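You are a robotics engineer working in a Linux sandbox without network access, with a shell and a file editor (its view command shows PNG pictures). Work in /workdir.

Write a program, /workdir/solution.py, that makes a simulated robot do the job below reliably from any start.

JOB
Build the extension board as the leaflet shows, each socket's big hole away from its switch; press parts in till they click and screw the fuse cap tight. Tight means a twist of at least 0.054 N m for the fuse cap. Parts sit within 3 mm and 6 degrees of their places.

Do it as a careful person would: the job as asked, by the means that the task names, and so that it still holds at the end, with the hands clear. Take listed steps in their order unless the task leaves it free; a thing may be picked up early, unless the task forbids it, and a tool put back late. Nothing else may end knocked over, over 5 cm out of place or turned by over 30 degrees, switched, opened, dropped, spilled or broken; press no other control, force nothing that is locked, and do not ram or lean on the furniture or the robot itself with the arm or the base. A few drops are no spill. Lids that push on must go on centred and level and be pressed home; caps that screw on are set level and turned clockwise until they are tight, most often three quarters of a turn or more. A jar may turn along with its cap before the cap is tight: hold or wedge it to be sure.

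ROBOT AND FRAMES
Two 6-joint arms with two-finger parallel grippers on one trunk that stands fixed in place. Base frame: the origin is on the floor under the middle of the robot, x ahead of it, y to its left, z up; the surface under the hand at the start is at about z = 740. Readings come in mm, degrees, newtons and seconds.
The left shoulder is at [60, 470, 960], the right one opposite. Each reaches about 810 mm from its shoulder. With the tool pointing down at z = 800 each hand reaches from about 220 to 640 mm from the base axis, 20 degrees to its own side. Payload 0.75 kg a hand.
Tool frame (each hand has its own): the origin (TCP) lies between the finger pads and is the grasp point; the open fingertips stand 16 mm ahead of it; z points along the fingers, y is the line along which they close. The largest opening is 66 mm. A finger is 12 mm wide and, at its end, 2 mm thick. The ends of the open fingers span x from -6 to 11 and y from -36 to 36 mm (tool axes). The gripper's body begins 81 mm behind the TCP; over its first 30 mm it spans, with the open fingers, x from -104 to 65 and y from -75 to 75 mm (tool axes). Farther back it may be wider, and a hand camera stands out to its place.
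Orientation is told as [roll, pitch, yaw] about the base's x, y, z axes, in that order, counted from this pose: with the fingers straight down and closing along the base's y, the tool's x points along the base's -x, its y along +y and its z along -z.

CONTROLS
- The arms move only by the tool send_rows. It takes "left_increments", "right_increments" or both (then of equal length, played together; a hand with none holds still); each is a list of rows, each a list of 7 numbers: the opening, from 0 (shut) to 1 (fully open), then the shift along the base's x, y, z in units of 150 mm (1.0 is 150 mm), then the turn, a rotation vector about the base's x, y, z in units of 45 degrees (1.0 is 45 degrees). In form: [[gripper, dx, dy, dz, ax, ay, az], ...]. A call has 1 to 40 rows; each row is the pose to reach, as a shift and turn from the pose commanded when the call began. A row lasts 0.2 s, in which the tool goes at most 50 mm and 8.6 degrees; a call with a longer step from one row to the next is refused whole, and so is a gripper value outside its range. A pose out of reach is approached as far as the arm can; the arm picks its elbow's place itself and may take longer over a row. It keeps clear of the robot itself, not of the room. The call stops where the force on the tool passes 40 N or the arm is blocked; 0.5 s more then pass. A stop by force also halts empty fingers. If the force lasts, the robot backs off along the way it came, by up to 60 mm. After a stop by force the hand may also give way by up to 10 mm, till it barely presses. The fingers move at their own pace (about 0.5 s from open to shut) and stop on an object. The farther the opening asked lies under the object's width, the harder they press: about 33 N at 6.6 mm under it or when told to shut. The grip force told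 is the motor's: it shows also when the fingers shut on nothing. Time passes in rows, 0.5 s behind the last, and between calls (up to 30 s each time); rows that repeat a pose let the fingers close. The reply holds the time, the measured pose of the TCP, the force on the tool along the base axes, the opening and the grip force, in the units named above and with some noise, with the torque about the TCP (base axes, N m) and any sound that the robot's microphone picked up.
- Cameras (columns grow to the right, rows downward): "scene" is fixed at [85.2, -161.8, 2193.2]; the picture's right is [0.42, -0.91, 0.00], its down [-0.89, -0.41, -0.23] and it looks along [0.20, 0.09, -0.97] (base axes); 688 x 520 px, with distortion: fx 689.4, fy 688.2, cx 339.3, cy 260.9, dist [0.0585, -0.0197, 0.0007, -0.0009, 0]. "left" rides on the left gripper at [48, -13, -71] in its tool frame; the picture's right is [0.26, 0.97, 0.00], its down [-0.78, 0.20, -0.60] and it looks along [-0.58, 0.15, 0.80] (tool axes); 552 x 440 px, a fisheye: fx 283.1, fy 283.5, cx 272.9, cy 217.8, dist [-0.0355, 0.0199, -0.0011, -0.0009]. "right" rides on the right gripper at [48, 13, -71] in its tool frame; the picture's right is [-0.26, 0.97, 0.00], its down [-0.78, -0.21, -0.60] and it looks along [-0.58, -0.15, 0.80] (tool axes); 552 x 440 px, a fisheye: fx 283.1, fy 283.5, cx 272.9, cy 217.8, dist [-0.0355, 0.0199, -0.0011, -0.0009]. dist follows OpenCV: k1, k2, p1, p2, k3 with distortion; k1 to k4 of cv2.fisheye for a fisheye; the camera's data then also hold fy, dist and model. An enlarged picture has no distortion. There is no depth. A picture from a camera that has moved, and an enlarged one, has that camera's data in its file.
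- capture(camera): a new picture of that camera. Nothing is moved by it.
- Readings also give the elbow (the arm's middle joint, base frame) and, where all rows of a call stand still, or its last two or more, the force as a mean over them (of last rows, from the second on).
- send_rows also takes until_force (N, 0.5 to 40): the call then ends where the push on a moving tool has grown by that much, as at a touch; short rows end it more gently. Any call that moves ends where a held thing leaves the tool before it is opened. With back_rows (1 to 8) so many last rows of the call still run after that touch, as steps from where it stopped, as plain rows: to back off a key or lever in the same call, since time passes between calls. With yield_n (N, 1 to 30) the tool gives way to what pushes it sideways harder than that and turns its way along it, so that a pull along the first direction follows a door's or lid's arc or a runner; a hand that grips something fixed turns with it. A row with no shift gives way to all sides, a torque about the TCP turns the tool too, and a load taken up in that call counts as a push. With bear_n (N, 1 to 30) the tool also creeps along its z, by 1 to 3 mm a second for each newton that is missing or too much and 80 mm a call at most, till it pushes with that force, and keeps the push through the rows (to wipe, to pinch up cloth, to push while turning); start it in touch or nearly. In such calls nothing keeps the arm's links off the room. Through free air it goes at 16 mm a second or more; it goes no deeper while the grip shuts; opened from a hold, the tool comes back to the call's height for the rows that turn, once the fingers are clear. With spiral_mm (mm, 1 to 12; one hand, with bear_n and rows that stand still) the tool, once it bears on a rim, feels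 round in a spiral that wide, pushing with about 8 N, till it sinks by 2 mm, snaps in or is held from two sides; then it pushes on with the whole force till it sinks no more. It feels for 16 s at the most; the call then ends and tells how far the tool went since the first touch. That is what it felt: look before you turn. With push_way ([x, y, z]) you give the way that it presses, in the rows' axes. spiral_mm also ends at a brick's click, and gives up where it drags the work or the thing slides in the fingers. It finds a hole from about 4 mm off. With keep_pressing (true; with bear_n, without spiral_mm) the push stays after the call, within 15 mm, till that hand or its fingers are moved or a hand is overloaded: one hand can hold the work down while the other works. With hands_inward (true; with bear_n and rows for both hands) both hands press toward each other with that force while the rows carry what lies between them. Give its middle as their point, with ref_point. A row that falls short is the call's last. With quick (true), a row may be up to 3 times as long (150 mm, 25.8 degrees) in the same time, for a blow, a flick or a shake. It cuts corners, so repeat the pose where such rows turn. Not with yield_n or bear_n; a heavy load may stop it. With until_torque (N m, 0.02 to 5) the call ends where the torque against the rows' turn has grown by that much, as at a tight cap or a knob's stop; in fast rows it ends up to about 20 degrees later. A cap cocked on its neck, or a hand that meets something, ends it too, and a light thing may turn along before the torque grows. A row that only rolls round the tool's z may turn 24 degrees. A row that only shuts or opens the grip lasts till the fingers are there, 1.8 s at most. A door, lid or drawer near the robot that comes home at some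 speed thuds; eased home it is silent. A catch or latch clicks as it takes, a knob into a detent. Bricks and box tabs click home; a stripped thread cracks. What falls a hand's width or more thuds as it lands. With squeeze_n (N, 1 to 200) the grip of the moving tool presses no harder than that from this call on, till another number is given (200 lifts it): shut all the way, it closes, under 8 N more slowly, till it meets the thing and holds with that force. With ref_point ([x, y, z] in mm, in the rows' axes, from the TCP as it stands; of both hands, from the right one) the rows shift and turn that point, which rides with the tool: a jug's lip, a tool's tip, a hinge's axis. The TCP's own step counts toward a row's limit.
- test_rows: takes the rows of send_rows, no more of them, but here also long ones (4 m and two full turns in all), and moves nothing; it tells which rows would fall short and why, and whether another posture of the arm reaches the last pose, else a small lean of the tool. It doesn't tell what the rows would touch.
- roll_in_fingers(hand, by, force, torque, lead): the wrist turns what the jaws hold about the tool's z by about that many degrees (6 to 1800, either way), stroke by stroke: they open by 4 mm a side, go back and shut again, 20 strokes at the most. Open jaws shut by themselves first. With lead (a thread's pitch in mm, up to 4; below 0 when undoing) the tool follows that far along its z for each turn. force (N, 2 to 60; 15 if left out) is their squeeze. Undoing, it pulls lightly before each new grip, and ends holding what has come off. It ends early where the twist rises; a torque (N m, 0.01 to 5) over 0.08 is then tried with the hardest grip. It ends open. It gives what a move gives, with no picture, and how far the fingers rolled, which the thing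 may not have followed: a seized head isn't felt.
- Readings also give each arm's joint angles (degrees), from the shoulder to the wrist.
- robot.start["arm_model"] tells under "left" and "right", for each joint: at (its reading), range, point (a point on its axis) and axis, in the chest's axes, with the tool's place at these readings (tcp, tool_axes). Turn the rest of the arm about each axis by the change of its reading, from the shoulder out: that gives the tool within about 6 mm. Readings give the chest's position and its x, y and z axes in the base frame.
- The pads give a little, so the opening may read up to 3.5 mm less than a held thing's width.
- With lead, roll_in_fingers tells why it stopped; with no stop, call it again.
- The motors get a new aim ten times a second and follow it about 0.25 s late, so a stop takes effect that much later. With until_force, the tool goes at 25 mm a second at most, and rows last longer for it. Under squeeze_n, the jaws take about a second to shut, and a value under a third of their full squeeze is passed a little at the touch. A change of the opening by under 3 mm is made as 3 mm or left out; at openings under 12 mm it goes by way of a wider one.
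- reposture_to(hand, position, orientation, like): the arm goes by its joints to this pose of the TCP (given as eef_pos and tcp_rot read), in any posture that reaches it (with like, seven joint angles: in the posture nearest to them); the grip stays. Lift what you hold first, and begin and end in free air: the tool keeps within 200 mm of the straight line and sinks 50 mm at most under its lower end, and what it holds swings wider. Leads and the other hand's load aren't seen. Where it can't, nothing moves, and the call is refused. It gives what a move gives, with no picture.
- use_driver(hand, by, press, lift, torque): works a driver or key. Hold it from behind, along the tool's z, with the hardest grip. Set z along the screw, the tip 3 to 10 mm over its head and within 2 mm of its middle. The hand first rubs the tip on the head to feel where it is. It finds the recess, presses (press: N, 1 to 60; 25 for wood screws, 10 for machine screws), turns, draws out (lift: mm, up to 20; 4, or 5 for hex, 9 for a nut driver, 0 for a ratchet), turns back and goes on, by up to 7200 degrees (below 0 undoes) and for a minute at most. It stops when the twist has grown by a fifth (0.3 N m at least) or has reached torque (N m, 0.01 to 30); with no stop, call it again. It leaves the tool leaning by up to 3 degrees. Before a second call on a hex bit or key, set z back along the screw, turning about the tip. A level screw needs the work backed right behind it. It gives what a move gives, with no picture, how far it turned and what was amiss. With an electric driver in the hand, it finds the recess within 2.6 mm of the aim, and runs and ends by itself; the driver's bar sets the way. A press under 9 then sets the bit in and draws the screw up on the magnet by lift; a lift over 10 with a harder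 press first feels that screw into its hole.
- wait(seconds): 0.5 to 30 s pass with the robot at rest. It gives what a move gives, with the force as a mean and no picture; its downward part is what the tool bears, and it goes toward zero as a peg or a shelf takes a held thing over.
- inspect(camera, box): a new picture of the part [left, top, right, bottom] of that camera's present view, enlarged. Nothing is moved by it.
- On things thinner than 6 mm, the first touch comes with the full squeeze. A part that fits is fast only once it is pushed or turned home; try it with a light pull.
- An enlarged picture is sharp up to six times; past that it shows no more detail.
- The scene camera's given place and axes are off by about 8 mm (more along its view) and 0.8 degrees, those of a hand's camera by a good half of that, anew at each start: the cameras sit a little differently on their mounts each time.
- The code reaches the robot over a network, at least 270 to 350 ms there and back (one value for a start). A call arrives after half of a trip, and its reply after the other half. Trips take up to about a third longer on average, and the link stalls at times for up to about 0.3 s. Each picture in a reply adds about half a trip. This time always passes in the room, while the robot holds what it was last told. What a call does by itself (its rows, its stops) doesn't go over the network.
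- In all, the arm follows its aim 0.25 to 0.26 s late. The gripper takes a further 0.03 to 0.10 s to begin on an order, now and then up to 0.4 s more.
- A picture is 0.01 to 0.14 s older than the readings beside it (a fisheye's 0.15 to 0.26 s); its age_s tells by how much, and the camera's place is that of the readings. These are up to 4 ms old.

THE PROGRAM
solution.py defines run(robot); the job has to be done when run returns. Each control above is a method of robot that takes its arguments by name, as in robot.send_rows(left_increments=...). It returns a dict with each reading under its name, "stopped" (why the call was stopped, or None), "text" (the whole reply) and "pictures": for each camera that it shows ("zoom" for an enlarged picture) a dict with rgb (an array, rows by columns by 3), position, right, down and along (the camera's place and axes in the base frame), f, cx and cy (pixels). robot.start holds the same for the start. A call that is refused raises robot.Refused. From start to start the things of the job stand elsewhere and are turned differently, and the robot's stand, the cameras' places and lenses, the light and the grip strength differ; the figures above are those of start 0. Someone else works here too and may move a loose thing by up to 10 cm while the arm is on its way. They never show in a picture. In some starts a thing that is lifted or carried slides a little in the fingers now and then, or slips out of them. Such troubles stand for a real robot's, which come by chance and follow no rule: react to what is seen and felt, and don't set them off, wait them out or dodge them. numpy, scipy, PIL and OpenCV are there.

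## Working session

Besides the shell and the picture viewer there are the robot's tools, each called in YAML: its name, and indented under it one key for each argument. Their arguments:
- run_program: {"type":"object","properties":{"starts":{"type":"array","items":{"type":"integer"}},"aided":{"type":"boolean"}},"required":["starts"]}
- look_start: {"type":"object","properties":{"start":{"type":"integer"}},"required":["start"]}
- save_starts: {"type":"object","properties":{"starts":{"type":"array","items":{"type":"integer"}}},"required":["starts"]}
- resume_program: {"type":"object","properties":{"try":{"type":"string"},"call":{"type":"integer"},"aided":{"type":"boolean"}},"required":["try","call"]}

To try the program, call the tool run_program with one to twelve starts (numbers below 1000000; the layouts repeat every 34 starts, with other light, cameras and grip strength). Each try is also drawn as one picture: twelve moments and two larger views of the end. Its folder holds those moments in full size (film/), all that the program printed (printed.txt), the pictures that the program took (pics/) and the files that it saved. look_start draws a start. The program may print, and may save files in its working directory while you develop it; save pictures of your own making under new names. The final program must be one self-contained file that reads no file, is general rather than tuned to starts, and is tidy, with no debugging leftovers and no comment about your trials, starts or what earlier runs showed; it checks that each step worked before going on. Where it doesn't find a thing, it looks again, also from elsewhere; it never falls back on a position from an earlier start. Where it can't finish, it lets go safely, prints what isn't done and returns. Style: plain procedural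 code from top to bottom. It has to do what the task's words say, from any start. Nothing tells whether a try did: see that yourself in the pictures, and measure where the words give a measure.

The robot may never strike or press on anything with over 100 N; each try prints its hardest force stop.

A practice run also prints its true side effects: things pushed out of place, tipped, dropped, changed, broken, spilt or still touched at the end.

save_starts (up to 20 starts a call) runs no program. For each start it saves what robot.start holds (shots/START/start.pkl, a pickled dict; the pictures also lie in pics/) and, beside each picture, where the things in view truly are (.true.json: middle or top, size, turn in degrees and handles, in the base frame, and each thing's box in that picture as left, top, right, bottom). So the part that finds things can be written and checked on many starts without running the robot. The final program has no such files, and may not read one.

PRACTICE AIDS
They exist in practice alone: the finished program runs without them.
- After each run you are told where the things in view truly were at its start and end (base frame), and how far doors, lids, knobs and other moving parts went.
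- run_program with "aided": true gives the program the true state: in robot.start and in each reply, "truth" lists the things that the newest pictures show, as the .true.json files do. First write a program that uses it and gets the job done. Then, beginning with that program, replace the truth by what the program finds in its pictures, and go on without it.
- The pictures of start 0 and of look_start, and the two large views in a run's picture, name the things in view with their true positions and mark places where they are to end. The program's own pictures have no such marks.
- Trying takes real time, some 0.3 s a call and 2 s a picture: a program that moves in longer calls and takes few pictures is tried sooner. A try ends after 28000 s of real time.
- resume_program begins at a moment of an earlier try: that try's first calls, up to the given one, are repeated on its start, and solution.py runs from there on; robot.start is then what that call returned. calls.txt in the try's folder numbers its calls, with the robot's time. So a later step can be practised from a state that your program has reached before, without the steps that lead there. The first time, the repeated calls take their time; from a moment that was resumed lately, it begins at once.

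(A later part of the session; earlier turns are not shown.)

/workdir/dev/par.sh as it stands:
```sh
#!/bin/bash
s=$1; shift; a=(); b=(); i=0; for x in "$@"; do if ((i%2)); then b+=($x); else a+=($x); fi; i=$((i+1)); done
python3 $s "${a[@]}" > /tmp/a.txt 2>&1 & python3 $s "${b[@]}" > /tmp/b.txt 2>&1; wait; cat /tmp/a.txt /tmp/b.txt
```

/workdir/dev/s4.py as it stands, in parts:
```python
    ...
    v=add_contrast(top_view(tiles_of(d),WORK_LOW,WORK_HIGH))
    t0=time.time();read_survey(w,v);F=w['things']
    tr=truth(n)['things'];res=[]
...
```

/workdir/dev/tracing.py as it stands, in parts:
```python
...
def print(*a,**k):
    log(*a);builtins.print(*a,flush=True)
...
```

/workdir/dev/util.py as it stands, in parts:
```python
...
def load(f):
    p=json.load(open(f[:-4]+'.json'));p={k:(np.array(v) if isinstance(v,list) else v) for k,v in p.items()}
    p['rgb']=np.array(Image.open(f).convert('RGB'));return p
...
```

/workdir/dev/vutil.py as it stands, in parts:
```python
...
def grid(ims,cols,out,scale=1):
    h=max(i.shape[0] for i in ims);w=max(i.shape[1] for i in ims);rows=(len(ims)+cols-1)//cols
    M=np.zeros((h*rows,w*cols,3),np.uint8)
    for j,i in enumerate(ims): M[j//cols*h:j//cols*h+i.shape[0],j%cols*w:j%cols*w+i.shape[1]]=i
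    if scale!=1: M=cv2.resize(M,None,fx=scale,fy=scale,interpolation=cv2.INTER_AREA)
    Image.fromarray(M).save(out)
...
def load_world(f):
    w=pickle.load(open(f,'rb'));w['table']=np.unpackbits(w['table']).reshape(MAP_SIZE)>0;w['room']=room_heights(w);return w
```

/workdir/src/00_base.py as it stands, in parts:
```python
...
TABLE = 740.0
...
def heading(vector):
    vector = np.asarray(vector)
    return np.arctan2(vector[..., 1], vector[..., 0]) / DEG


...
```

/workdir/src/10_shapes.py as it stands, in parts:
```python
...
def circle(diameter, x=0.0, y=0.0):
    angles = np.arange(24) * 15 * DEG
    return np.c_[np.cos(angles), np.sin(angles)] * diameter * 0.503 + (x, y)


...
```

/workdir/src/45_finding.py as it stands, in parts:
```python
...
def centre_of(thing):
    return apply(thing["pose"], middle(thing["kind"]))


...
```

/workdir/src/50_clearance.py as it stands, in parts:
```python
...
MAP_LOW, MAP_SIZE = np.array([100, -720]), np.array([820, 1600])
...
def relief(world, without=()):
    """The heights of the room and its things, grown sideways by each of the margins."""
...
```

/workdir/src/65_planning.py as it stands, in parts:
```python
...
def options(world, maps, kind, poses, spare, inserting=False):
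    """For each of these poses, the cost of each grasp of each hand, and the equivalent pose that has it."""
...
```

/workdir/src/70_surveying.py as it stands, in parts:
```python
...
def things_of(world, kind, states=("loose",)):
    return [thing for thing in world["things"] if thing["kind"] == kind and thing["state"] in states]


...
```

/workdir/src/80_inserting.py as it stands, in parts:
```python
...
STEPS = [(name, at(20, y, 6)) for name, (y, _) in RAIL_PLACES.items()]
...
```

run_program:
  starts: [3,5,7,10,12,15,16,18,19,20,21,22]

```text
start 3: the program ran to its end; ended at 1382 s after 718 calls; force stops 2, the hardest at 48 N; side effects: none; picture: runs/049_start3/film.png
truly, at the start (base frame, mm): board shell middle [485.0, 180.0, 757.0], turned -90.0 degrees; earth rail middle [408.0, 519.0, 748.0], turned -92.0 degrees; neutral rail middle [363.0, 493.0, 748.0], turned -88.0 degrees; live rail middle [314.0, 457.0, 748.0], turned -101.0 degrees; surge guard middle [472.0, -258.0, 748.0], turned 163.0 degrees; grid frame middle [551.0, 573.0, 746.0], turned 84.0 degrees; socket module middle [604.0, 365.0, 754.0], turned -36.0 degrees; switch module middle [443.0, -131.0, 751.0], turned 41.0 degrees; socket module middle [373.0, 265.0, 754.0], turned 114.0 degrees; switch module middle [588.0, 91.0, 751.0], turned -159.0 degrees; socket module middle [329.0, 149.0, 754.0], turned -13.0 degrees; switch module middle [352.0, -316.0, 751.0], turned -67.0 degrees; socket module middle [300.0, 79.0, 754.0], turned -85.0 degrees; switch module middle [305.0, -218.0, 751.0], turned 121.0 degrees; charging module middle [382.0, -168.0, 751.0], turned -164.0 degrees; pilot lamp middle [622.0, 147.0, 747.0], turned 53.0 degrees
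truly, at the end (base frame, mm): board shell middle [490.0, 176.0, 757.0], turned -92.0 degrees; earth rail middle [517.0, 154.0, 754.0], turned -92.0 degrees; neutral rail middle [490.0, 156.0, 754.0], turned -92.0 degrees; live rail middle [463.0, 156.0, 754.0], turned -92.0 degrees; surge guard middle [494.0, 283.0, 754.0], turned -91.0 degrees; grid frame middle [490.0, 176.0, 775.0], turned -92.0 degrees; socket module middle [511.0, 75.0, 778.0], turned -92.0 degrees; switch module middle [459.0, 129.0, 778.0], turned 87.0 degrees; socket module middle [516.0, 231.0, 778.0], turned -92.0 degrees; switch module middle [588.0, 91.0, 751.0], turned -159.0 degrees; socket module middle [513.0, 127.0, 778.0], turned -92.0 degrees; switch module middle [462.0, 233.0, 778.0], turned 89.0 degrees; socket module middle [515.0, 179.0, 778.0], turned -92.0 degrees; switch module middle [461.0, 181.0, 778.0], turned 88.0 degrees; charging module middle [518.0, 281.0, 778.0], turned 87.0 degrees; pilot lamp middle [622.0, 147.0, 747.0], turned 53.0 degrees
Setback: the neutral rail lies outside its place.
Setback: no hand can get at the switch.
Setback: no hand can get at the switch.
Setback: no hand can get at the switch.
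Setback: no hand can get at the switch.
Setback: no hand can get at the switch.
Setback: no hand can get at the switch.
Setback: no hand can get at the switch.
Setback: no hand can get at the switch.
Not done: switch, holder, lamp, cover, fuse, cap.

start 5: the program ran to its end; ended at 2569 s after 1304 calls; force stops 0; side effects: none; picture: runs/049_start5/film.png
truly, at the start (base frame, mm): board shell middle [485.0, 180.0, 757.0], turned -90.0 degrees; earth rail middle [415.0, 497.0, 748.0], turned 88.0 degrees; neutral rail middle [365.0, 462.0, 748.0], turned -95.0 degrees; live rail middle [288.0, 445.0, 748.0], turned -99.0 degrees; cartridge fuse middle [600.0, 125.0, 760.0], turned -90.0 degrees; surge guard middle [557.0, -245.0, 748.0], turned -23.0 degrees; grid frame middle [582.0, 590.0, 746.0], turned -97.0 degrees; socket module middle [489.0, 394.0, 754.0], turned -123.0 degrees; switch module middle [401.0, -230.0, 751.0], turned 4.0 degrees; socket module middle [376.0, 295.0, 754.0], turned 112.0 degrees; switch module middle [351.0, -1.0, 751.0], turned 111.0 degrees; socket module middle [308.0, 109.0, 754.0], turned -75.0 degrees; switch module middle [460.0, 11.0, 751.0], turned 167.0 degrees; socket module middle [561.0, -10.0, 754.0], turned 155.0 degrees; switch module middle [360.0, -113.0, 751.0], turned 80.0 degrees; charging module middle [401.0, -353.0, 751.0], turned 60.0 degrees
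truly, at the end (base frame, mm): board shell middle [496.0, 172.0, 757.0], turned -90.0 degrees; earth rail middle [523.0, 152.0, 754.0], turned 90.0 degrees; neutral rail middle [496.0, 152.0, 754.0], turned -90.0 degrees; live rail middle [469.0, 152.0, 754.0], turned -91.0 degrees; cartridge fuse middle [595.0, 122.0, 759.0], turned -120.0 degrees; grid frame middle [496.0, 172.0, 775.0], turned -90.0 degrees; socket module middle [521.0, 228.0, 778.0], turned -90.0 degrees; switch module middle [466.0, 124.0, 778.0], turned 89.0 degrees; socket module middle [520.0, 124.0, 778.0], turned -91.0 degrees; switch module middle [467.0, 228.0, 778.0], turned -91.0 degrees; socket module middle [520.0, 176.0, 778.0], turned -90.0 degrees; switch module middle [465.0, 72.0, 778.0], turned 89.0 degrees; socket module middle [519.0, 72.0, 778.0], turned -91.0 degrees; switch module middle [466.0, 176.0, 778.0], turned -90.0 degrees; charging module middle [521.0, 278.0, 778.0], turned -91.0 degrees; pilot lamp middle [467.0, 258.0, 779.0], turned -9.0 degrees
Setback: the surge guard isn't where it was.
Setback: the fuse doesn't go in.
Setback: the fuse doesn't go in.
Setback: the fuse doesn't go in.
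Setback: the fuse doesn't go in.
Setback: the fuse doesn't go in.
Setback: the fuse doesn't go in.
Setback: the fuse doesn't go in.
Setback: the fuse doesn't go in.
Not done: fuse, cap.

start 7: the program ran to its end; ended at 1179 s after 630 calls; force stops 0; side effects: none; picture: runs/049_start7/film.png
truly, at the start (base frame, mm): board shell middle [435.0, 30.0, 757.0], turned -90.0 degrees; earth rail middle [365.0, 325.0, 748.0], turned -85.0 degrees; neutral rail middle [320.0, 340.0, 748.0], turned -90.0 degrees; live rail middle [259.0, 336.0, 748.0], turned -106.0 degrees; cartridge fuse middle [545.0, -25.0, 760.0], turned -90.0 degrees; surge guard middle [349.0, -269.0, 748.0], turned 135.0 degrees; grid frame middle [562.0, 414.0, 746.0], turned -142.0 degrees; socket module middle [264.0, 183.0, 754.0], turned 180.0 degrees; switch module middle [343.0, -183.0, 751.0], turned -41.0 degrees; socket module middle [331.0, 95.0, 754.0], turned -133.0 degrees; switch module middle [606.0, -204.0, 751.0], turned 24.0 degrees; socket module middle [250.0, 108.0, 754.0], turned 179.0 degrees; switch module middle [289.0, -306.0, 751.0], turned 83.0 degrees; socket module middle [310.0, -48.0, 754.0], turned -66.0 degrees; switch module middle [238.0, -22.0, 751.0], turned 90.0 degrees; charging module middle [270.0, -188.0, 751.0], turned 132.0 degrees
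truly, at the end (base frame, mm): board shell middle [432.0, 25.0, 757.0], turned -88.0 degrees; earth rail middle [459.0, 6.0, 754.0], turned 92.0 degrees; neutral rail middle [433.0, 5.0, 754.0], turned 92.0 degrees; live rail middle [406.0, 4.0, 754.0], turned -88.0 degrees; cartridge fuse middle [545.0, -25.0, 760.0], turned -90.0 degrees; surge guard middle [428.0, 133.0, 754.0], turned -87.0 degrees; grid frame middle [432.0, 25.0, 775.0], turned -88.0 degrees; socket module middle [264.0, 183.0, 754.0], turned 180.0 degrees; switch module middle [343.0, -183.0, 751.0], turned -41.0 degrees; socket module middle [454.0, 82.0, 778.0], turned -87.0 degrees; switch module middle [606.0, -204.0, 751.0], turned 24.0 degrees; socket module middle [456.0, 30.0, 778.0], turned -88.0 degrees; switch module middle [289.0, -306.0, 751.0], turned 83.0 degrees; socket module middle [458.0, -22.0, 778.0], turned -88.0 degrees; switch module middle [238.0, -22.0, 751.0], turned 90.0 degrees; charging module middle [452.0, 132.0, 778.0], turned 91.0 degrees
Setback: no hand can get at the socket.
Setback: the socket isn't where it was.
Setback: no hand can get at the socket.
Setback: no hand can get at the socket.
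Setback: no hand can get at the socket.
Setback: no hand can get at the socket.
Setback: no hand can get at the socket.
Setback: no hand can get at the socket.
Not done: socket, switch, switch, switch, switch, holder, lamp, cover, fuse, cap.

start 10: the program ran to its end; ended at 2499 s after 1206 calls; force stops 0; side effects: none; picture: runs/049_start10/film.png
truly, at the start (base frame, mm): board shell middle [494.0, 226.0, 757.0], turned -88.0 degrees; earth rail middle [419.0, 538.0, 748.0], turned -87.0 degrees; neutral rail middle [336.0, 546.0, 748.0], turned -120.0 degrees; live rail middle [481.0, 666.0, 748.0], turned -91.0 degrees; surge guard middle [290.0, -52.0, 748.0], turned 153.0 degrees; grid frame middle [578.0, 546.0, 746.0], turned -84.0 degrees; socket module middle [343.0, 352.0, 754.0], turned 100.0 degrees; switch module middle [332.0, -235.0, 751.0], turned 93.0 degrees; socket module middle [316.0, 261.0, 754.0], turned -94.0 degrees; switch module middle [435.0, -292.0, 751.0], turned 10.0 degrees; socket module middle [364.0, 176.0, 754.0], turned -51.0 degrees; switch module middle [398.0, 272.0, 751.0], turned -89.0 degrees; socket module middle [329.0, 76.0, 754.0], turned -147.0 degrees; switch module middle [379.0, -178.0, 751.0], turned -83.0 degrees; charging module middle [346.0, 14.0, 751.0], turned -88.0 degrees; pilot lamp middle [616.0, 348.0, 747.0], turned 162.0 degrees
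truly, at the end (base frame, mm): board shell middle [497.0, 226.0, 757.0], turned -85.0 degrees; earth rail middle [526.0, 208.0, 754.0], turned 95.0 degrees; neutral rail middle [499.0, 206.0, 754.0], turned -85.0 degrees; live rail middle [472.0, 203.0, 754.0], turned 95.0 degrees; surge guard middle [487.0, 333.0, 754.0], turned -84.0 degrees; grid frame middle [497.0, 226.0, 775.0], turned -85.0 degrees; socket module middle [530.0, 128.0, 778.0], turned -86.0 degrees; switch module middle [462.0, 279.0, 778.0], turned -84.0 degrees; socket module middle [525.0, 180.0, 778.0], turned -85.0 degrees; switch module middle [471.0, 175.0, 778.0], turned 94.0 degrees; socket module middle [521.0, 232.0, 778.0], turned -85.0 degrees; switch module middle [476.0, 123.0, 778.0], turned 94.0 degrees; socket module middle [516.0, 284.0, 778.0], turned -85.0 degrees; switch module middle [467.0, 227.0, 778.0], turned -84.0 degrees; charging module middle [511.0, 333.0, 778.0], turned -84.0 degrees; pilot lamp middle [459.0, 309.0, 779.0], turned 7.0 degrees
Setback: the cap lies outside its place.
Setback: the cap lies outside its place.
Setback: the cap doesn't go in.
The extension board is built and its fuse cap is tight.

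start 12: the program ran to its end; ended at 1638 s after 854 calls; force stops 1, the hardest at 45 N; side effects: none; picture: runs/049_start12/film.png
truly, at the start (base frame, mm): board shell middle [396.0, 15.0, 757.0], turned -88.0 degrees; earth rail middle [360.0, 379.0, 748.0], turned -105.0 degrees; neutral rail middle [256.0, 400.0, 748.0], turned 88.0 degrees; live rail middle [306.0, 380.0, 748.0], turned -90.0 degrees; cartridge fuse middle [492.0, 15.0, 760.0], turned -96.0 degrees; surge guard middle [244.0, -447.0, 748.0], turned 87.0 degrees; grid frame middle [507.0, 354.0, 746.0], turned 108.0 degrees; socket module middle [305.0, 218.0, 754.0], turned 159.0 degrees; switch module middle [294.0, -162.0, 751.0], turned 21.0 degrees; socket module middle [221.0, 225.0, 754.0], turned 172.0 degrees; switch module middle [229.0, -228.0, 751.0], turned -138.0 degrees; socket module middle [270.0, -95.0, 754.0], turned -11.0 degrees; switch module middle [224.0, -304.0, 751.0], turned -102.0 degrees; socket module middle [267.0, 108.0, 754.0], turned -155.0 degrees; switch module middle [338.0, -402.0, 751.0], turned 40.0 degrees; charging module middle [254.0, -28.0, 751.0], turned 96.0 degrees
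truly, at the end (base frame, mm): board shell middle [392.0, 16.0, 757.0], turned -92.0 degrees; earth rail middle [418.0, -4.0, 754.0], turned 89.0 degrees; neutral rail middle [391.0, -4.0, 754.0], turned -91.0 degrees; live rail middle [365.0, -3.0, 754.0], turned 89.0 degrees; cartridge fuse middle [492.0, 15.0, 760.0], turned -96.0 degrees; grid frame middle [401.0, 24.0, 774.0], turned -92.0 degrees; socket module middle [305.0, 218.0, 754.0], turned 159.0 degrees; switch module middle [294.0, -162.0, 751.0], turned 21.0 degrees; socket module middle [221.0, 225.0, 754.0], turned 172.0 degrees; switch module middle [229.0, -228.0, 751.0], turned -138.0 degrees; socket module middle [270.0, -95.0, 754.0], turned -11.0 degrees; switch module middle [224.0, -304.0, 751.0], turned -102.0 degrees; socket module middle [249.0, 161.0, 754.0], turned -155.0 degrees; switch module middle [338.0, -402.0, 751.0], turned 40.0 degrees; charging module middle [254.0, -28.0, 751.0], turned 96.0 degrees; pilot lamp middle [582.0, 34.0, 747.0], turned -112.0 degrees
Setback: the live rail doesn't go in.
Setback: the frame doesn't go in.
Setback: the frame doesn't go in.
Setback: the frame isn't at its place.
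Setback: no frame is to be found.
Setback: no frame is to be found.
Setback: no frame is to be found.
Setback: no frame is to be found.
Setback: no frame is to be found.
Not done: frame, charger, socket, socket, socket, socket, switch, switch, switch, switch, holder, lamp, cover, fuse, cap.

start 15: the program ran to its end; ended at 2821 s after 1422 calls; force stops 0; side effects: none; picture: runs/049_start15/film.png
truly, at the start (base frame, mm): board shell middle [441.0, 254.0, 757.0], turned -88.0 degrees; earth rail middle [394.0, 592.0, 748.0], turned -98.0 degrees; neutral rail middle [324.0, 542.0, 748.0], turned 85.0 degrees; live rail middle [271.0, 626.0, 748.0], turned 82.0 degrees; surge guard middle [398.0, -65.0, 748.0], turned 176.0 degrees; grid frame middle [563.0, 621.0, 746.0], turned 53.0 degrees; socket module middle [336.0, 332.0, 754.0], turned 80.0 degrees; switch module middle [445.0, -157.0, 751.0], turned 55.0 degrees; socket module middle [258.0, 369.0, 754.0], turned -125.0 degrees; switch module middle [337.0, 146.0, 751.0], turned 122.0 degrees; socket module middle [450.0, 44.0, 754.0], turned 75.0 degrees; switch module middle [334.0, -258.0, 751.0], turned 154.0 degrees; socket module middle [374.0, 68.0, 754.0], turned -103.0 degrees; switch module middle [356.0, -181.0, 751.0], turned -48.0 degrees; charging module middle [467.0, -255.0, 751.0], turned -93.0 degrees; pilot lamp middle [335.0, 209.0, 747.0], turned -10.0 degrees
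truly, at the end (base frame, mm): board shell middle [444.0, 250.0, 757.0], turned -87.0 degrees; earth rail middle [473.0, 232.0, 754.0], turned 93.0 degrees; neutral rail middle [445.0, 231.0, 754.0], turned 93.0 degrees; live rail middle [419.0, 229.0, 754.0], turned -87.0 degrees; cartridge fuse middle [570.0, 215.0, 760.0], turned -79.0 degrees; surge guard middle [437.0, 358.0, 754.0], turned 94.0 degrees; grid frame middle [444.0, 250.0, 775.0], turned -87.0 degrees; socket module middle [468.0, 256.0, 778.0], turned -87.0 degrees; switch module middle [417.0, 201.0, 778.0], turned 92.0 degrees; socket module middle [474.0, 152.0, 778.0], turned -87.0 degrees; switch module middle [420.0, 149.0, 778.0], turned 93.0 degrees; socket module middle [471.0, 204.0, 778.0], turned -86.0 degrees; switch module middle [411.0, 304.0, 778.0], turned -86.0 degrees; socket module middle [464.0, 308.0, 778.0], turned -86.0 degrees; switch module middle [414.0, 253.0, 778.0], turned -86.0 degrees; charging module middle [461.0, 358.0, 778.0], turned 93.0 degrees
Setback: the lamp doesn't go in.
Setback: the cover doesn't go in.
Setback: the fuse isn't where it was.
Setback: the fuse isn't where it was.
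Setback: the fuse isn't where it was.
Setback: the fuse isn't where it was.
Setback: the fuse isn't where it was.
Setback: the fuse isn't where it was.
Setback: the fuse isn't where it was.
Setback: the fuse isn't where it was.
Not done: fuse, cap.

start 16: the program ran to its end; ended at 1494 s after 936 calls; force stops 0; side effects: none; picture: runs/049_start16/film.png
truly, at the start (base frame, mm): board shell middle [487.0, 171.0, 757.0], turned -90.0 degrees; earth rail middle [441.0, 526.0, 748.0], turned -85.0 degrees; neutral rail middle [396.0, 531.0, 748.0], turned -86.0 degrees; live rail middle [319.0, 436.0, 748.0], turned -68.0 degrees; surge guard middle [400.0, -107.0, 748.0], turned -119.0 degrees; grid frame middle [581.0, 536.0, 746.0], turned 65.0 degrees; socket module middle [314.0, 256.0, 754.0], turned -93.0 degrees; switch module middle [302.0, 30.0, 751.0], turned -131.0 degrees; socket module middle [385.0, 265.0, 754.0], turned -164.0 degrees; switch module middle [655.0, 98.0, 751.0], turned -146.0 degrees; socket module middle [329.0, 136.0, 754.0], turned 26.0 degrees; switch module middle [449.0, -335.0, 751.0], turned 151.0 degrees; socket module middle [385.0, 64.0, 754.0], turned -98.0 degrees; switch module middle [345.0, -242.0, 751.0], turned -78.0 degrees; charging module middle [437.0, -31.0, 751.0], turned 174.0 degrees; pilot lamp middle [374.0, 206.0, 747.0], turned -77.0 degrees
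truly, at the end (base frame, mm): board shell middle [500.0, 164.0, 757.0], turned -94.0 degrees; earth rail middle [526.0, 141.0, 754.0], turned 86.0 degrees; neutral rail middle [498.0, 144.0, 754.0], turned 86.0 degrees; live rail middle [471.0, 146.0, 754.0], turned 86.0 degrees; cartridge fuse middle [592.0, 112.0, 760.0], turned -85.0 degrees; surge guard middle [508.0, 271.0, 754.0], turned -93.0 degrees; grid frame middle [493.0, 218.0, 777.0], turned -93.0 degrees; socket module middle [314.0, 256.0, 754.0], turned -93.0 degrees; switch module middle [302.0, 30.0, 751.0], turned -131.0 degrees; socket module middle [385.0, 265.0, 754.0], turned -164.0 degrees; switch module middle [655.0, 98.0, 751.0], turned -146.0 degrees; socket module middle [329.0, 136.0, 754.0], turned 26.0 degrees; switch module middle [449.0, -335.0, 751.0], turned 151.0 degrees; socket module middle [385.0, 64.0, 754.0], turned -98.0 degrees; switch module middle [345.0, -242.0, 751.0], turned -78.0 degrees; charging module middle [437.0, -31.0, 751.0], turned 174.0 degrees
Setback: the fingers don't get down round the frame.
Setback: the frame doesn't go in.
Setback: the frame lies outside its place.
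Setback: the frame doesn't go in.
Setback: the frame doesn't go in.
Setback: the frame doesn't go in.
Setback: the frame doesn't go in.
Setback: the frame isn't where it was.
Not done: frame, charger, socket, socket, socket, socket, switch, switch, switch, switch, holder, lamp, cover, fuse, cap.

start 18: the program ran to its end; ended at 679 s after 351 calls; force stops 0; side effects: none; picture: runs/049_start18/film.png
truly, at the start (base frame, mm): board shell middle [435.0, 130.0, 757.0], turned -90.0 degrees; earth rail middle [409.0, 421.0, 748.0], turned 70.0 degrees; neutral rail middle [315.0, 432.0, 748.0], turned -89.0 degrees; live rail middle [268.0, 491.0, 748.0], turned -86.0 degrees; surge guard middle [253.0, -198.0, 748.0], turned 23.0 degrees; grid frame middle [572.0, 458.0, 746.0], turned -109.0 degrees; socket module middle [267.0, 237.0, 754.0], turned 85.0 degrees; switch module middle [404.0, -153.0, 751.0], turned 158.0 degrees; socket module middle [301.0, 143.0, 754.0], turned -2.0 degrees; switch module middle [634.0, 41.0, 751.0], turned -117.0 degrees; socket module middle [258.0, -26.0, 754.0], turned -6.0 degrees; switch module middle [526.0, -28.0, 751.0], turned 96.0 degrees; socket module middle [342.0, 247.0, 754.0], turned -91.0 degrees; switch module middle [338.0, -130.0, 751.0], turned 135.0 degrees; charging module middle [344.0, 46.0, 751.0], turned 180.0 degrees; pilot lamp middle [315.0, -39.0, 747.0], turned 90.0 degrees
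truly, at the end (base frame, mm): board shell middle [435.0, 129.0, 757.0], turned -90.0 degrees; earth rail middle [462.0, 109.0, 754.0], turned -90.0 degrees; neutral rail middle [435.0, 109.0, 754.0], turned 90.0 degrees; live rail middle [408.0, 109.0, 754.0], turned 90.0 degrees; surge guard middle [436.0, 237.0, 754.0], turned 90.0 degrees; grid frame middle [435.0, 129.0, 775.0], turned -90.0 degrees; socket module middle [267.0, 237.0, 754.0], turned 85.0 degrees; switch module middle [404.0, -153.0, 751.0], turned 158.0 degrees; socket module middle [301.0, 143.0, 754.0], turned -2.0 degrees; switch module middle [634.0, 41.0, 751.0], turned -117.0 degrees; socket module middle [258.0, -26.0, 754.0], turned -6.0 degrees; switch module middle [526.0, -28.0, 751.0], turned 96.0 degrees; socket module middle [342.0, 247.0, 754.0], turned -91.0 degrees; switch module middle [338.0, -130.0, 751.0], turned 135.0 degrees; charging module middle [344.0, 46.0, 751.0], turned 180.0 degrees; pilot lamp middle [315.0, -39.0, 747.0], turned 90.0 degrees
Setback: the charger isn't where it was.
Setback: no hand can get at the charger.
Setback: no hand can get at the charger.
Setback: no hand can get at the charger.
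Setback: no hand can get at the charger.
Setback: no hand can get at the charger.
Setback: no hand can get at the charger.
Setback: no hand can get at the charger.
Not done: charger, socket, socket, socket, socket, switch, switch, switch, switch, holder, lamp, cover, fuse, cap.

start 19: the program ran to its end; ended at 1722 s after 900 calls; force stops 6, the hardest at 45 N; side effects: none; picture: runs/049_start19/film.png
truly, at the start (base frame, mm): board shell middle [438.0, 19.0, 757.0], turned -91.0 degrees; earth rail middle [411.0, 366.0, 748.0], turned -92.0 degrees; neutral rail middle [319.0, 328.0, 748.0], turned -104.0 degrees; live rail middle [260.0, 265.0, 748.0], turned -87.0 degrees; surge guard middle [361.0, -393.0, 748.0], turned 41.0 degrees; grid frame middle [566.0, 339.0, 746.0], turned 84.0 degrees; socket module middle [331.0, 147.0, 754.0], turned -94.0 degrees; switch module middle [243.0, -32.0, 751.0], turned 169.0 degrees; socket module middle [339.0, 58.0, 754.0], turned 5.0 degrees; switch module middle [607.0, 17.0, 751.0], turned -149.0 degrees; socket module middle [321.0, -33.0, 754.0], turned 123.0 degrees; switch module middle [360.0, -485.0, 751.0], turned 116.0 degrees; socket module middle [377.0, -165.0, 754.0], turned -178.0 degrees; switch module middle [256.0, -263.0, 751.0], turned -28.0 degrees; charging module middle [304.0, -192.0, 751.0], turned -65.0 degrees; pilot lamp middle [554.0, 136.0, 747.0], turned -108.0 degrees
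truly, at the end (base frame, mm): board shell middle [439.0, 24.0, 757.0], turned -92.0 degrees; earth rail middle [465.0, 3.0, 754.0], turned 88.0 degrees; neutral rail middle [438.0, 4.0, 754.0], turned 88.0 degrees; live rail middle [411.0, 2.0, 758.0], turned 88.0 degrees; surge guard middle [443.0, 132.0, 754.0], turned -91.0 degrees; grid frame middle [439.0, 23.0, 776.0], turned -92.0 degrees; socket module middle [463.0, 26.0, 779.0], turned -93.0 degrees; switch module middle [409.0, 29.0, 779.0], turned -91.0 degrees; socket module middle [465.0, 78.0, 779.0], turned -92.0 degrees; switch module middle [607.0, 17.0, 751.0], turned -149.0 degrees; socket module middle [461.0, -26.0, 779.0], turned -93.0 degrees; switch module middle [411.0, 81.0, 779.0], turned -91.0 degrees; socket module middle [459.0, -78.0, 779.0], turned -93.0 degrees; switch module middle [407.0, -24.0, 781.0], turned 88.0 degrees; charging module middle [467.0, 128.0, 779.0], turned 87.0 degrees; pilot lamp middle [554.0, 136.0, 747.0], turned -108.0 degrees
Setback: the switch doesn't go home.
Setback: the switch doesn't go home.
Setback: the switch doesn't go home.
Setback: the switch doesn't go home.
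Setback: the switch doesn't go home.
Setback: the switch doesn't go home.
Setback: the switch doesn't go home.
Setback: the switch doesn't go home.
Not done: switch, switch, holder, lamp, cover, fuse, cap.

start 20: the program ran to its end; ended at 734 s after 425 calls; force stops 1, the hardest at 40 N; side effects: none; picture: runs/049_start20/film.png
truly, at the start (base frame, mm): board shell middle [444.0, 45.0, 757.0], turned -95.0 degrees; earth rail middle [425.0, 328.0, 748.0], turned -69.0 degrees; neutral rail middle [325.0, 348.0, 748.0], turned -100.0 degrees; live rail middle [256.0, 412.0, 748.0], turned 93.0 degrees; surge guard middle [284.0, -407.0, 748.0], turned -48.0 degrees; grid frame middle [650.0, 294.0, 746.0], turned 9.0 degrees; socket module middle [276.0, 169.0, 754.0], turned 135.0 degrees; switch module middle [269.0, -188.0, 751.0], turned 7.0 degrees; socket module middle [307.0, -2.0, 754.0], turned 70.0 degrees; switch module middle [592.0, -239.0, 751.0], turned -56.0 degrees; socket module middle [380.0, -157.0, 754.0], turned 155.0 degrees; switch module middle [600.0, -131.0, 751.0], turned 87.0 degrees; socket module middle [308.0, -251.0, 754.0], turned -69.0 degrees; switch module middle [354.0, -315.0, 751.0], turned -92.0 degrees; charging module middle [269.0, -85.0, 751.0], turned -90.0 degrees; pilot lamp middle [335.0, 100.0, 747.0], turned 176.0 degrees
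truly, at the end (base frame, mm): board shell middle [441.0, 40.0, 757.0], turned -95.0 degrees; earth rail middle [425.0, 328.0, 748.0], turned -69.0 degrees; neutral rail middle [325.0, 348.0, 748.0], turned -100.0 degrees; live rail middle [412.0, 22.0, 754.0], turned -95.0 degrees; cartridge fuse middle [589.0, -62.0, 760.0], turned -83.0 degrees; surge guard middle [284.0, -407.0, 748.0], turned -48.0 degrees; grid frame middle [650.0, 294.0, 746.0], turned 9.0 degrees; socket module middle [276.0, 169.0, 754.0], turned 135.0 degrees; switch module middle [269.0, -188.0, 751.0], turned 7.0 degrees; socket module middle [307.0, -2.0, 754.0], turned 70.0 degrees; switch module middle [592.0, -239.0, 751.0], turned -56.0 degrees; socket module middle [380.0, -157.0, 754.0], turned 155.0 degrees; switch module middle [600.0, -131.0, 751.0], turned 87.0 degrees; socket module middle [308.0, -251.0, 754.0], turned -69.0 degrees; switch module middle [354.0, -315.0, 751.0], turned -92.0 degrees; charging module middle [269.0, -85.0, 751.0], turned -90.0 degrees
Setback: the live rail doesn't go in.
Setback: the left arm was stopped: stopped in row 1 (left hand): the force on the tool passed its limit at 40 N (the readings are from after the stop); the commanded pose is now the measured one.
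Setback: the live rail doesn't go in.
Setback: the live rail doesn't go in.
Setback: no hand can get at the neutral rail.
Setback: no hand can get at the neutral rail.
Setback: no hand can get at the neutral rail.
Setback: no hand can get at the neutral rail.
Setback: no hand can get at the neutral rail.
Setback: no hand can get at the neutral rail.
Setback: no hand can get at the neutral rail.
Setback: no hand can get at the neutral rail.
Not done: neutral rail, earth rail, surge guard, frame, charger, socket, socket, socket, socket, switch, switch, switch, switch, holder, lamp, cover, fuse, cap.

start 21: the program ran to its end; ended at 1254 s after 624 calls; force stops 0; side effects: none; picture: runs/049_start21/film.png
truly, at the start (base frame, mm): board shell middle [444.0, 163.0, 757.0], turned -88.0 degrees; earth rail middle [375.0, 490.0, 748.0], turned -90.0 degrees; neutral rail middle [330.0, 457.0, 748.0], turned 92.0 degrees; live rail middle [257.0, 516.0, 748.0], turned 83.0 degrees; surge guard middle [299.0, -54.0, 748.0], turned 110.0 degrees; grid frame middle [521.0, 486.0, 746.0], turned 58.0 degrees; socket module middle [261.0, 323.0, 754.0], turned -65.0 degrees; switch module middle [558.0, 58.0, 751.0], turned 137.0 degrees; socket module middle [299.0, 242.0, 754.0], turned -120.0 degrees; switch module middle [380.0, -64.0, 751.0], turned -149.0 degrees; socket module middle [263.0, 157.0, 754.0], turned -61.0 degrees; switch module middle [441.0, -25.0, 751.0], turned 128.0 degrees; socket module middle [252.0, 23.0, 754.0], turned -65.0 degrees; switch module middle [240.0, -67.0, 751.0], turned -130.0 degrees; charging module middle [297.0, -121.0, 751.0], turned -10.0 degrees; pilot lamp middle [348.0, 153.0, 747.0],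 turned -64.0 degrees
truly, at the end (base frame, mm): board shell middle [449.0, 162.0, 757.0], turned -87.0 degrees; earth rail middle [477.0, 143.0, 754.0], turned 93.0 degrees; neutral rail middle [450.0, 142.0, 754.0], turned -87.0 degrees; live rail middle [423.0, 141.0, 754.0], turned 93.0 degrees; cartridge fuse middle [563.0, 191.0, 760.0], turned -108.0 degrees; surge guard middle [443.0, 270.0, 754.0], turned 93.0 degrees; grid frame middle [449.0, 162.0, 775.0], turned -87.0 degrees; socket module middle [478.0, 63.0, 778.0], turned -87.0 degrees; switch module middle [558.0, 58.0, 751.0], turned 137.0 degrees; socket module middle [475.0, 115.0, 778.0], turned -87.0 degrees; switch module middle [419.0, 164.0, 778.0], turned 92.0 degrees; socket module middle [470.0, 219.0, 778.0], turned -87.0 degrees; switch module middle [421.0, 112.0, 778.0], turned -88.0 degrees; socket module middle [473.0, 167.0, 778.0], turned -87.0 degrees; switch module middle [416.0, 216.0, 778.0], turned 93.0 degrees; charging module middle [467.0, 269.0, 778.0], turned 92.0 degrees
Setback: no hand can get at the switch.
Setback: no hand can get at the switch.
Setback: no hand can get at the switch.
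Setback: no hand can get at the switch.
Setback: no hand can get at the switch.
Setback: no hand can get at the switch.
Setback: no hand can get at the switch.
Setback: no hand can get at the switch.
Not done: switch, holder, lamp, cover, fuse, cap.

start 22: the program ran to its end; ended at 640 s after 337 calls; force stops 1, the hardest at 40 N; side effects: none; picture: runs/049_start22/film.png
truly, at the start (base frame, mm): board shell middle [439.0, 207.0, 757.0], turned -90.0 degrees; earth rail middle [437.0, 529.0, 748.0], turned 104.0 degrees; neutral rail middle [369.0, 470.0, 748.0], turned -84.0 degrees; live rail middle [303.0, 587.0, 748.0], turned 85.0 degrees; surge guard middle [607.0, -88.0, 748.0], turned -169.0 degrees; grid frame middle [624.0, 533.0, 746.0], turned 102.0 degrees; socket module middle [268.0, 406.0, 754.0], turned 177.0 degrees; switch module middle [319.0, -131.0, 751.0], turned 140.0 degrees; socket module middle [311.0, 246.0, 754.0], turned 12.0 degrees; switch module middle [611.0, -6.0, 751.0], turned -73.0 degrees; socket module middle [304.0, 152.0, 754.0], turned 97.0 degrees; switch module middle [322.0, -218.0, 751.0], turned 139.0 degrees; socket module middle [315.0, -9.0, 754.0], turned 47.0 degrees; switch module middle [258.0, -122.0, 751.0], turned 12.0 degrees; charging module middle [245.0, -41.0, 751.0], turned -27.0 degrees; pilot lamp middle [385.0, 25.0, 747.0], turned -3.0 degrees
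truly, at the end (base frame, mm): board shell middle [439.0, 208.0, 757.0], turned -92.0 degrees; earth rail middle [465.0, 187.0, 754.0], turned -92.0 degrees; neutral rail middle [438.0, 188.0, 754.0], turned 88.0 degrees; live rail middle [411.0, 189.0, 754.0], turned 88.0 degrees; surge guard middle [442.0, 316.0, 755.0], turned -92.0 degrees; grid frame middle [439.0, 208.0, 775.0], turned -92.0 degrees; socket module middle [268.0, 406.0, 754.0], turned 177.0 degrees; switch module middle [319.0, -131.0, 751.0], turned 140.0 degrees; socket module middle [311.0, 246.0, 754.0], turned 12.0 degrees; switch module middle [611.0, -6.0, 751.0], turned -73.0 degrees; socket module middle [304.0, 152.0, 754.0], turned 97.0 degrees; switch module middle [322.0, -218.0, 751.0], turned 139.0 degrees; socket module middle [315.0, -9.0, 754.0], turned 47.0 degrees; switch module middle [258.0, -122.0, 751.0], turned 12.0 degrees; charging module middle [245.0, -41.0, 751.0], turned -27.0 degrees; pilot lamp middle [385.0, 25.0, 747.0], turned -3.0 degrees
Setback: the left arm was stopped: stopped in row 1 (left hand): the force on the tool passed its limit at 40 N (the readings are from after the stop); the commanded pose is now the measured one.
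Setback: no hand can get at the charger.
Setback: no hand can get at the charger.
Setback: no hand can get at the charger.
Setback: no hand can get at the charger.
Setback: no hand can get at the charger.
Setback: no hand can get at the charger.
Setback: no hand can get at the charger.
Setback: no hand can get at the charger.
Not done: charger, socket, socket, socket, socket, switch, switch, switch, switch, holder, lamp, cover, fuse, cap.
```

```bash
cd /workdir && cat > dev/t51.py <<'EOF'
exec(open('dev/vutil.py').read())
import re
ims=[]
for n in (3,7,18,20,21,22):
    d='runs/049_start%d/'%n
    fs=sorted(glob.glob(d+'p[0-9]*.pkl'));P=pickle.load(open(fs[-1],'rb'))
    cks=sorted(glob.glob(d+'ck_done*.pkl'),key=lambda f:int(re.findall(r'done(\d+)',f)[0]))
    w=load_world(cks[-1]);step=int(re.findall(r'done(\d+)',cks[-1])[0])+1
    w['things']=P['things'];w['board']=[t for t in w['things'] if t['kind']=='shell'][0]
    kind,place=STEPS[step]
    print(n,kind,'wall',w['wall'],'leaflet',w['leaflet'][:2,3],heading(w['leaflet'][:3,0]).round())
    for t in things_of(w,kind):
        maps=relief(w,[t])
        (s,),_=options(w,maps,kind,[t['pose']],5);(e,),_=options(w,maps,kind,[w['board']['pose']@place],2.5,True)
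        print('  ',centre_of(t),t['pose'][2,:3],t.get('merit'),'start',np.isfinite(s).sum(),s.min(),'end',np.isfinite(e).sum(),e.min())
    h=relief(w)[0];im=np.clip((h-TABLE)*4,0,255).astype(np.uint8)[::-1,::-1];im=np.dstack([im]*3).copy()
    for t in things_of(w,kind):
        c=centre_of(t)[:2]-MAP_LOW;cv2.circle(im,(int(MAP_SIZE[1]-c[1]),int(MAP_SIZE[0]-c[0])),40,(255,0,0),2)
    ims.append(im[80:])
grid(ims,2,'v/a.png',.5)
EOF
python3 dev/t51.py
```

```text
3 switch wall 734.2875115089587 leaflet [708. 278.] 0.0
   [590.71  82.35 750.63] [-0.99  0.    0.12] 0.8681300941047134 start 0 inf end 104 6.211359374755311e-05
7 socket wall 551.2703790253664 leaflet [661.61  13.39] -3.0
   [161.89 600.04 753.95] [-0.  0. -1.] 0.6842141954854886 start 0 inf end 32 0.0008912000521095778
18 charger wall 658.9252461205676 leaflet [687.  65.] 0.0
   [312.43 742.5  750.58] [-0.99  0.    0.12] 0.653394373796754 start 0 inf end 90 1.6257606178240095e-06
20 neutral rail wall 687.2677207344456 leaflet [653.9  -45.59] 1.0
   [399.5  651.06 748.  ] [0. 0. 1.] 0.6430543830394745 start 0 inf end 582 0.02148597554877506
21 switch wall 704.8956083253337 leaflet [661.67 188.23] -0.0
   [562.5   70.61 750.63] [-0.99  0.    0.12] 0.902469961132322 start 0 inf end 142 3.040352098459168e-05
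22 charger wall 725.0976896778144 leaflet [681.38 142.31] -2.0
   [378.3  116.4  750.58] [-0.99  0.    0.12] 0.7037071381209247 start 0 inf end 84 0.0004253029937979176
```

View /workdir/v/a.png

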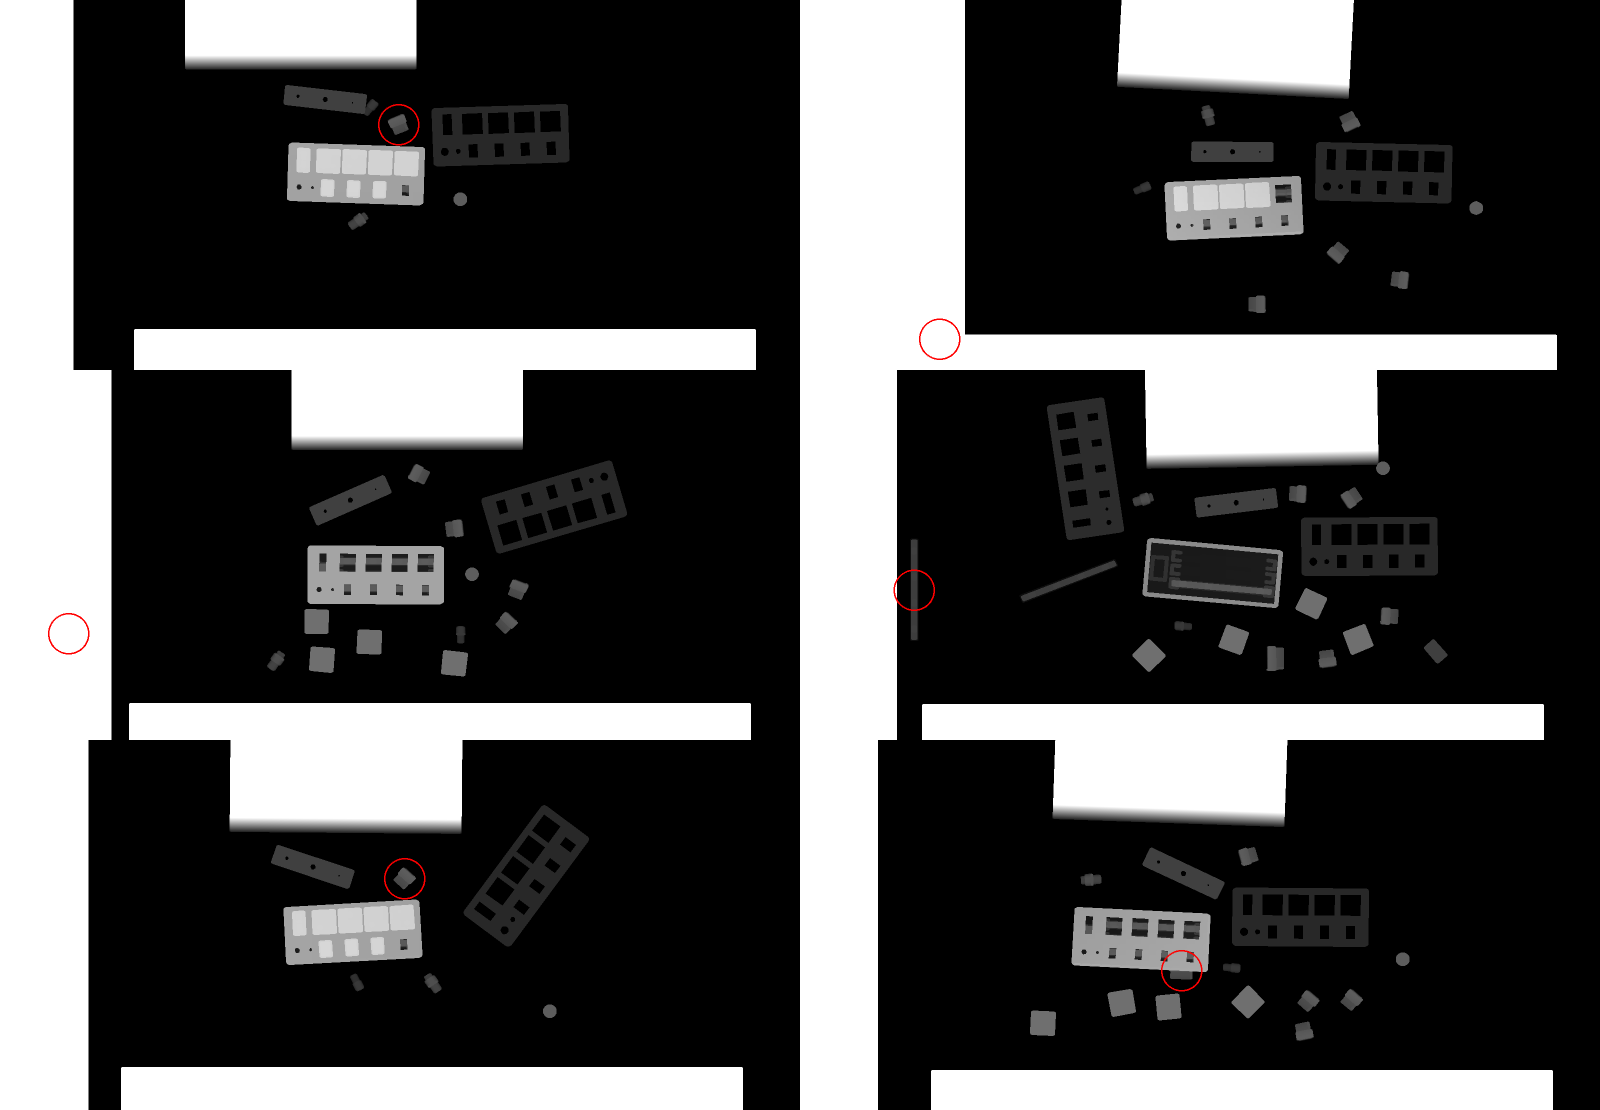

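```bash
cd /workdir && sed -i 's/read_survey(w,v)/survey(w,v)/' dev/s4.py && sed -n 1,12p dev/s1.py && dev/par.sh dev/s4.py runs/049_* && for n in 7 18 20 22; do echo == $n; grep -E "found|Setback|look " runs/049_start$n/log.txt | grep -vE "look (live|neutral|earth|frame|surge).*\(0\.[6-9]" | cut -c1-200 | head -16; done
```

```text
exec(open('dev/vutil.py').read())
def tiles_of(d):
    if os.path.exists(d+'/tiles.pkl'):
        return [make_picture(t['rgb'],t['f'],t['centre'],t['pose']) for t in pickle.load(open(d+'/tiles.pkl','rb'))]
    return [loadpic(f) for f in sorted(glob.glob(d+'/pics/*zoom*.png'))[:8]]
def truth(n):
    return json.load(open(f'/workdir/shots/{n%34}/pics/000_scene.true.json'))
if __name__=='__main__':
  for d in sys.argv[1:]:
    n=int(d.split('start')[1]);w=fake_world(n)
    v=add_contrast(top_view(tiles_of(d),WORK_LOW,WORK_HIGH))
    t0=time.time();read_survey(w,v);F=w['things']
049_start10 37s 20 weak: shel:77 BAD: []
049_start15 24s 20 weak: shel:76 BAD: []
049_start18 23s 20 weak: shel:74 live:74 char:71 BAD: [('charger', [-27.0, 202.0])]
049_start20 31s 20 weak: shel:75 neut:64 hold:76 BAD: [('neutral rail', [82.0, 290.0])]
049_start22 26s 20 weak: shel:70 char:70 BAD: [('charger', [133.0, 164.0])]
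049_start5 33s 20 weak: shel:75 BAD: []
049_start12 25s 20 weak: shel:75 BAD: [('charger', [-5.0, -1.0])]
049_start16 22s 20 weak: shel:76 BAD: []
049_start19 23s 20 weak: shel:67 BAD: []
049_start21 26s 20 weak: shel:77 BAD: []
049_start3 28s 20 weak: shel:77 BAD: []
049_start7 36s 19 weak: shel:76 BAD: [('socket', [-14.0, -74.0])]
== 7
[65] found {'socket': 1} [] #23
[65] found {'socket': 1} [] 
[68] found {'socket': 1} [] #24
[68] found {} [('socket', array([350., -59.]), (0.74))] 
[411] look charger [(0.79), (0.46)] [-0.52 -0.93  1.02 -0.28  0.46 -0.16] #101
[425] look charger [(0.79), (0.3)] [ 1.36  1.5  -0.15  0.78 -0.08  0.58] #104
[439] look charger [(0.94), (0.36)] [ 0.14  0.25  0.03  0.92  0.   -0.14] #107
[470] look socket [(0.98), (0.56), (0.58), (0.54)] [-1.32 -0.33  0.49 -0.01  0.25  0.73] #115
[499] look socket [(1.0), (0.48), (0.56), (0.52)] [-1.35 -1.44  0.08  0.03 -0.79  0.47] #123
[529] look socket [(0.99), (0.59), (0.67), (0.59)] [-1.37 -1.06  0.41  0.07  0.27  0.11] #131
Setback: no hand can get at the socket.
[578] found {'socket': 1} [] #143
[578] found {} [('socket', array([220., 167.]), (0.71))] 
[580] look socket [(0.32), (0.45), (0.34), (0.23)] [ 6.26  0.41  0.87 88.48  0.09 14.31] #144
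Setback: the socket isn't where it was.
[590] found {'socket': 1} [] #145
== 18
[293] look charger [(0.43), (0.49)] [ -0.11 -12.14  -0.7   -0.05  -0.02 175.06] #80
Setback: the charger isn't where it was.
[303] found {} [('charger', array([312., 729.]), (0.65))] #81
[303] found {} [] 
Setback: no hand can get at the charger.
[311] found {} [] #82
[311] found {} [] 
Setback: no hand can get at the charger.
[319] found {} [] #83
[319] found {} [] 
Setback: no hand can get at the charger.
[327] found {} [] #84
[327] found {} [] 
Setback: no hand can get at the charger.
[335] found {} [] #85
[335] found {} [] 
== 20
Setback: the live rail doesn't go in.
[170] found {} [] #44
[170] found {} [] 
Setback: the left arm was stopped: stopped in row 1 (left hand): the force on the tool passed its limit at 40 N (the readings are from after the stop); the commanded pose is now the measured one.
[188] found {} [] #46
[188] found {} [] 
Setback: the live rail doesn't go in.
[249] found {} [] #60
[249] found {} [] 
Setback: the live rail doesn't go in.
[328] found {} [] #78
[328] found {} [] 
Setback: no hand can get at the neutral rail.
[377] found {} [] #89
[377] found {} [] 
Setback: no hand can get at the neutral rail.
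== 22
Setback: the left arm was stopped: stopped in row 1 (left hand): the force on the tool passed its limit at 40 N (the readings are from after the stop); the commanded pose is now the measured one.
[83] found {} [] #25
[83] found {} [] 
[194] look surge guard [(1.0)] [ 0.   -5.07  0.75 -0.21 -0.2  -0.55] #56
Setback: no hand can get at the charger.
[289] found {} [] #75
[289] found {} [] 
Setback: no hand can get at the charger.
[297] found {} [] #76
[297] found {} [] 
Setback: no hand can get at the charger.
[305] found {} [] #77
[305] found {} [] 
Setback: no hand can get at the charger.
[313] found {} [] #78
[313] found {} [] 
```

```bash
cd /workdir && python3 - <<'EOF'
exec(open('dev/vutil.py').read())
grid([np.array(Image.open('v/map%d.png'%n)) for n in (7,18,20,22)],2,'v/a.png',.72)
EOF
```

```text
(no output)
```

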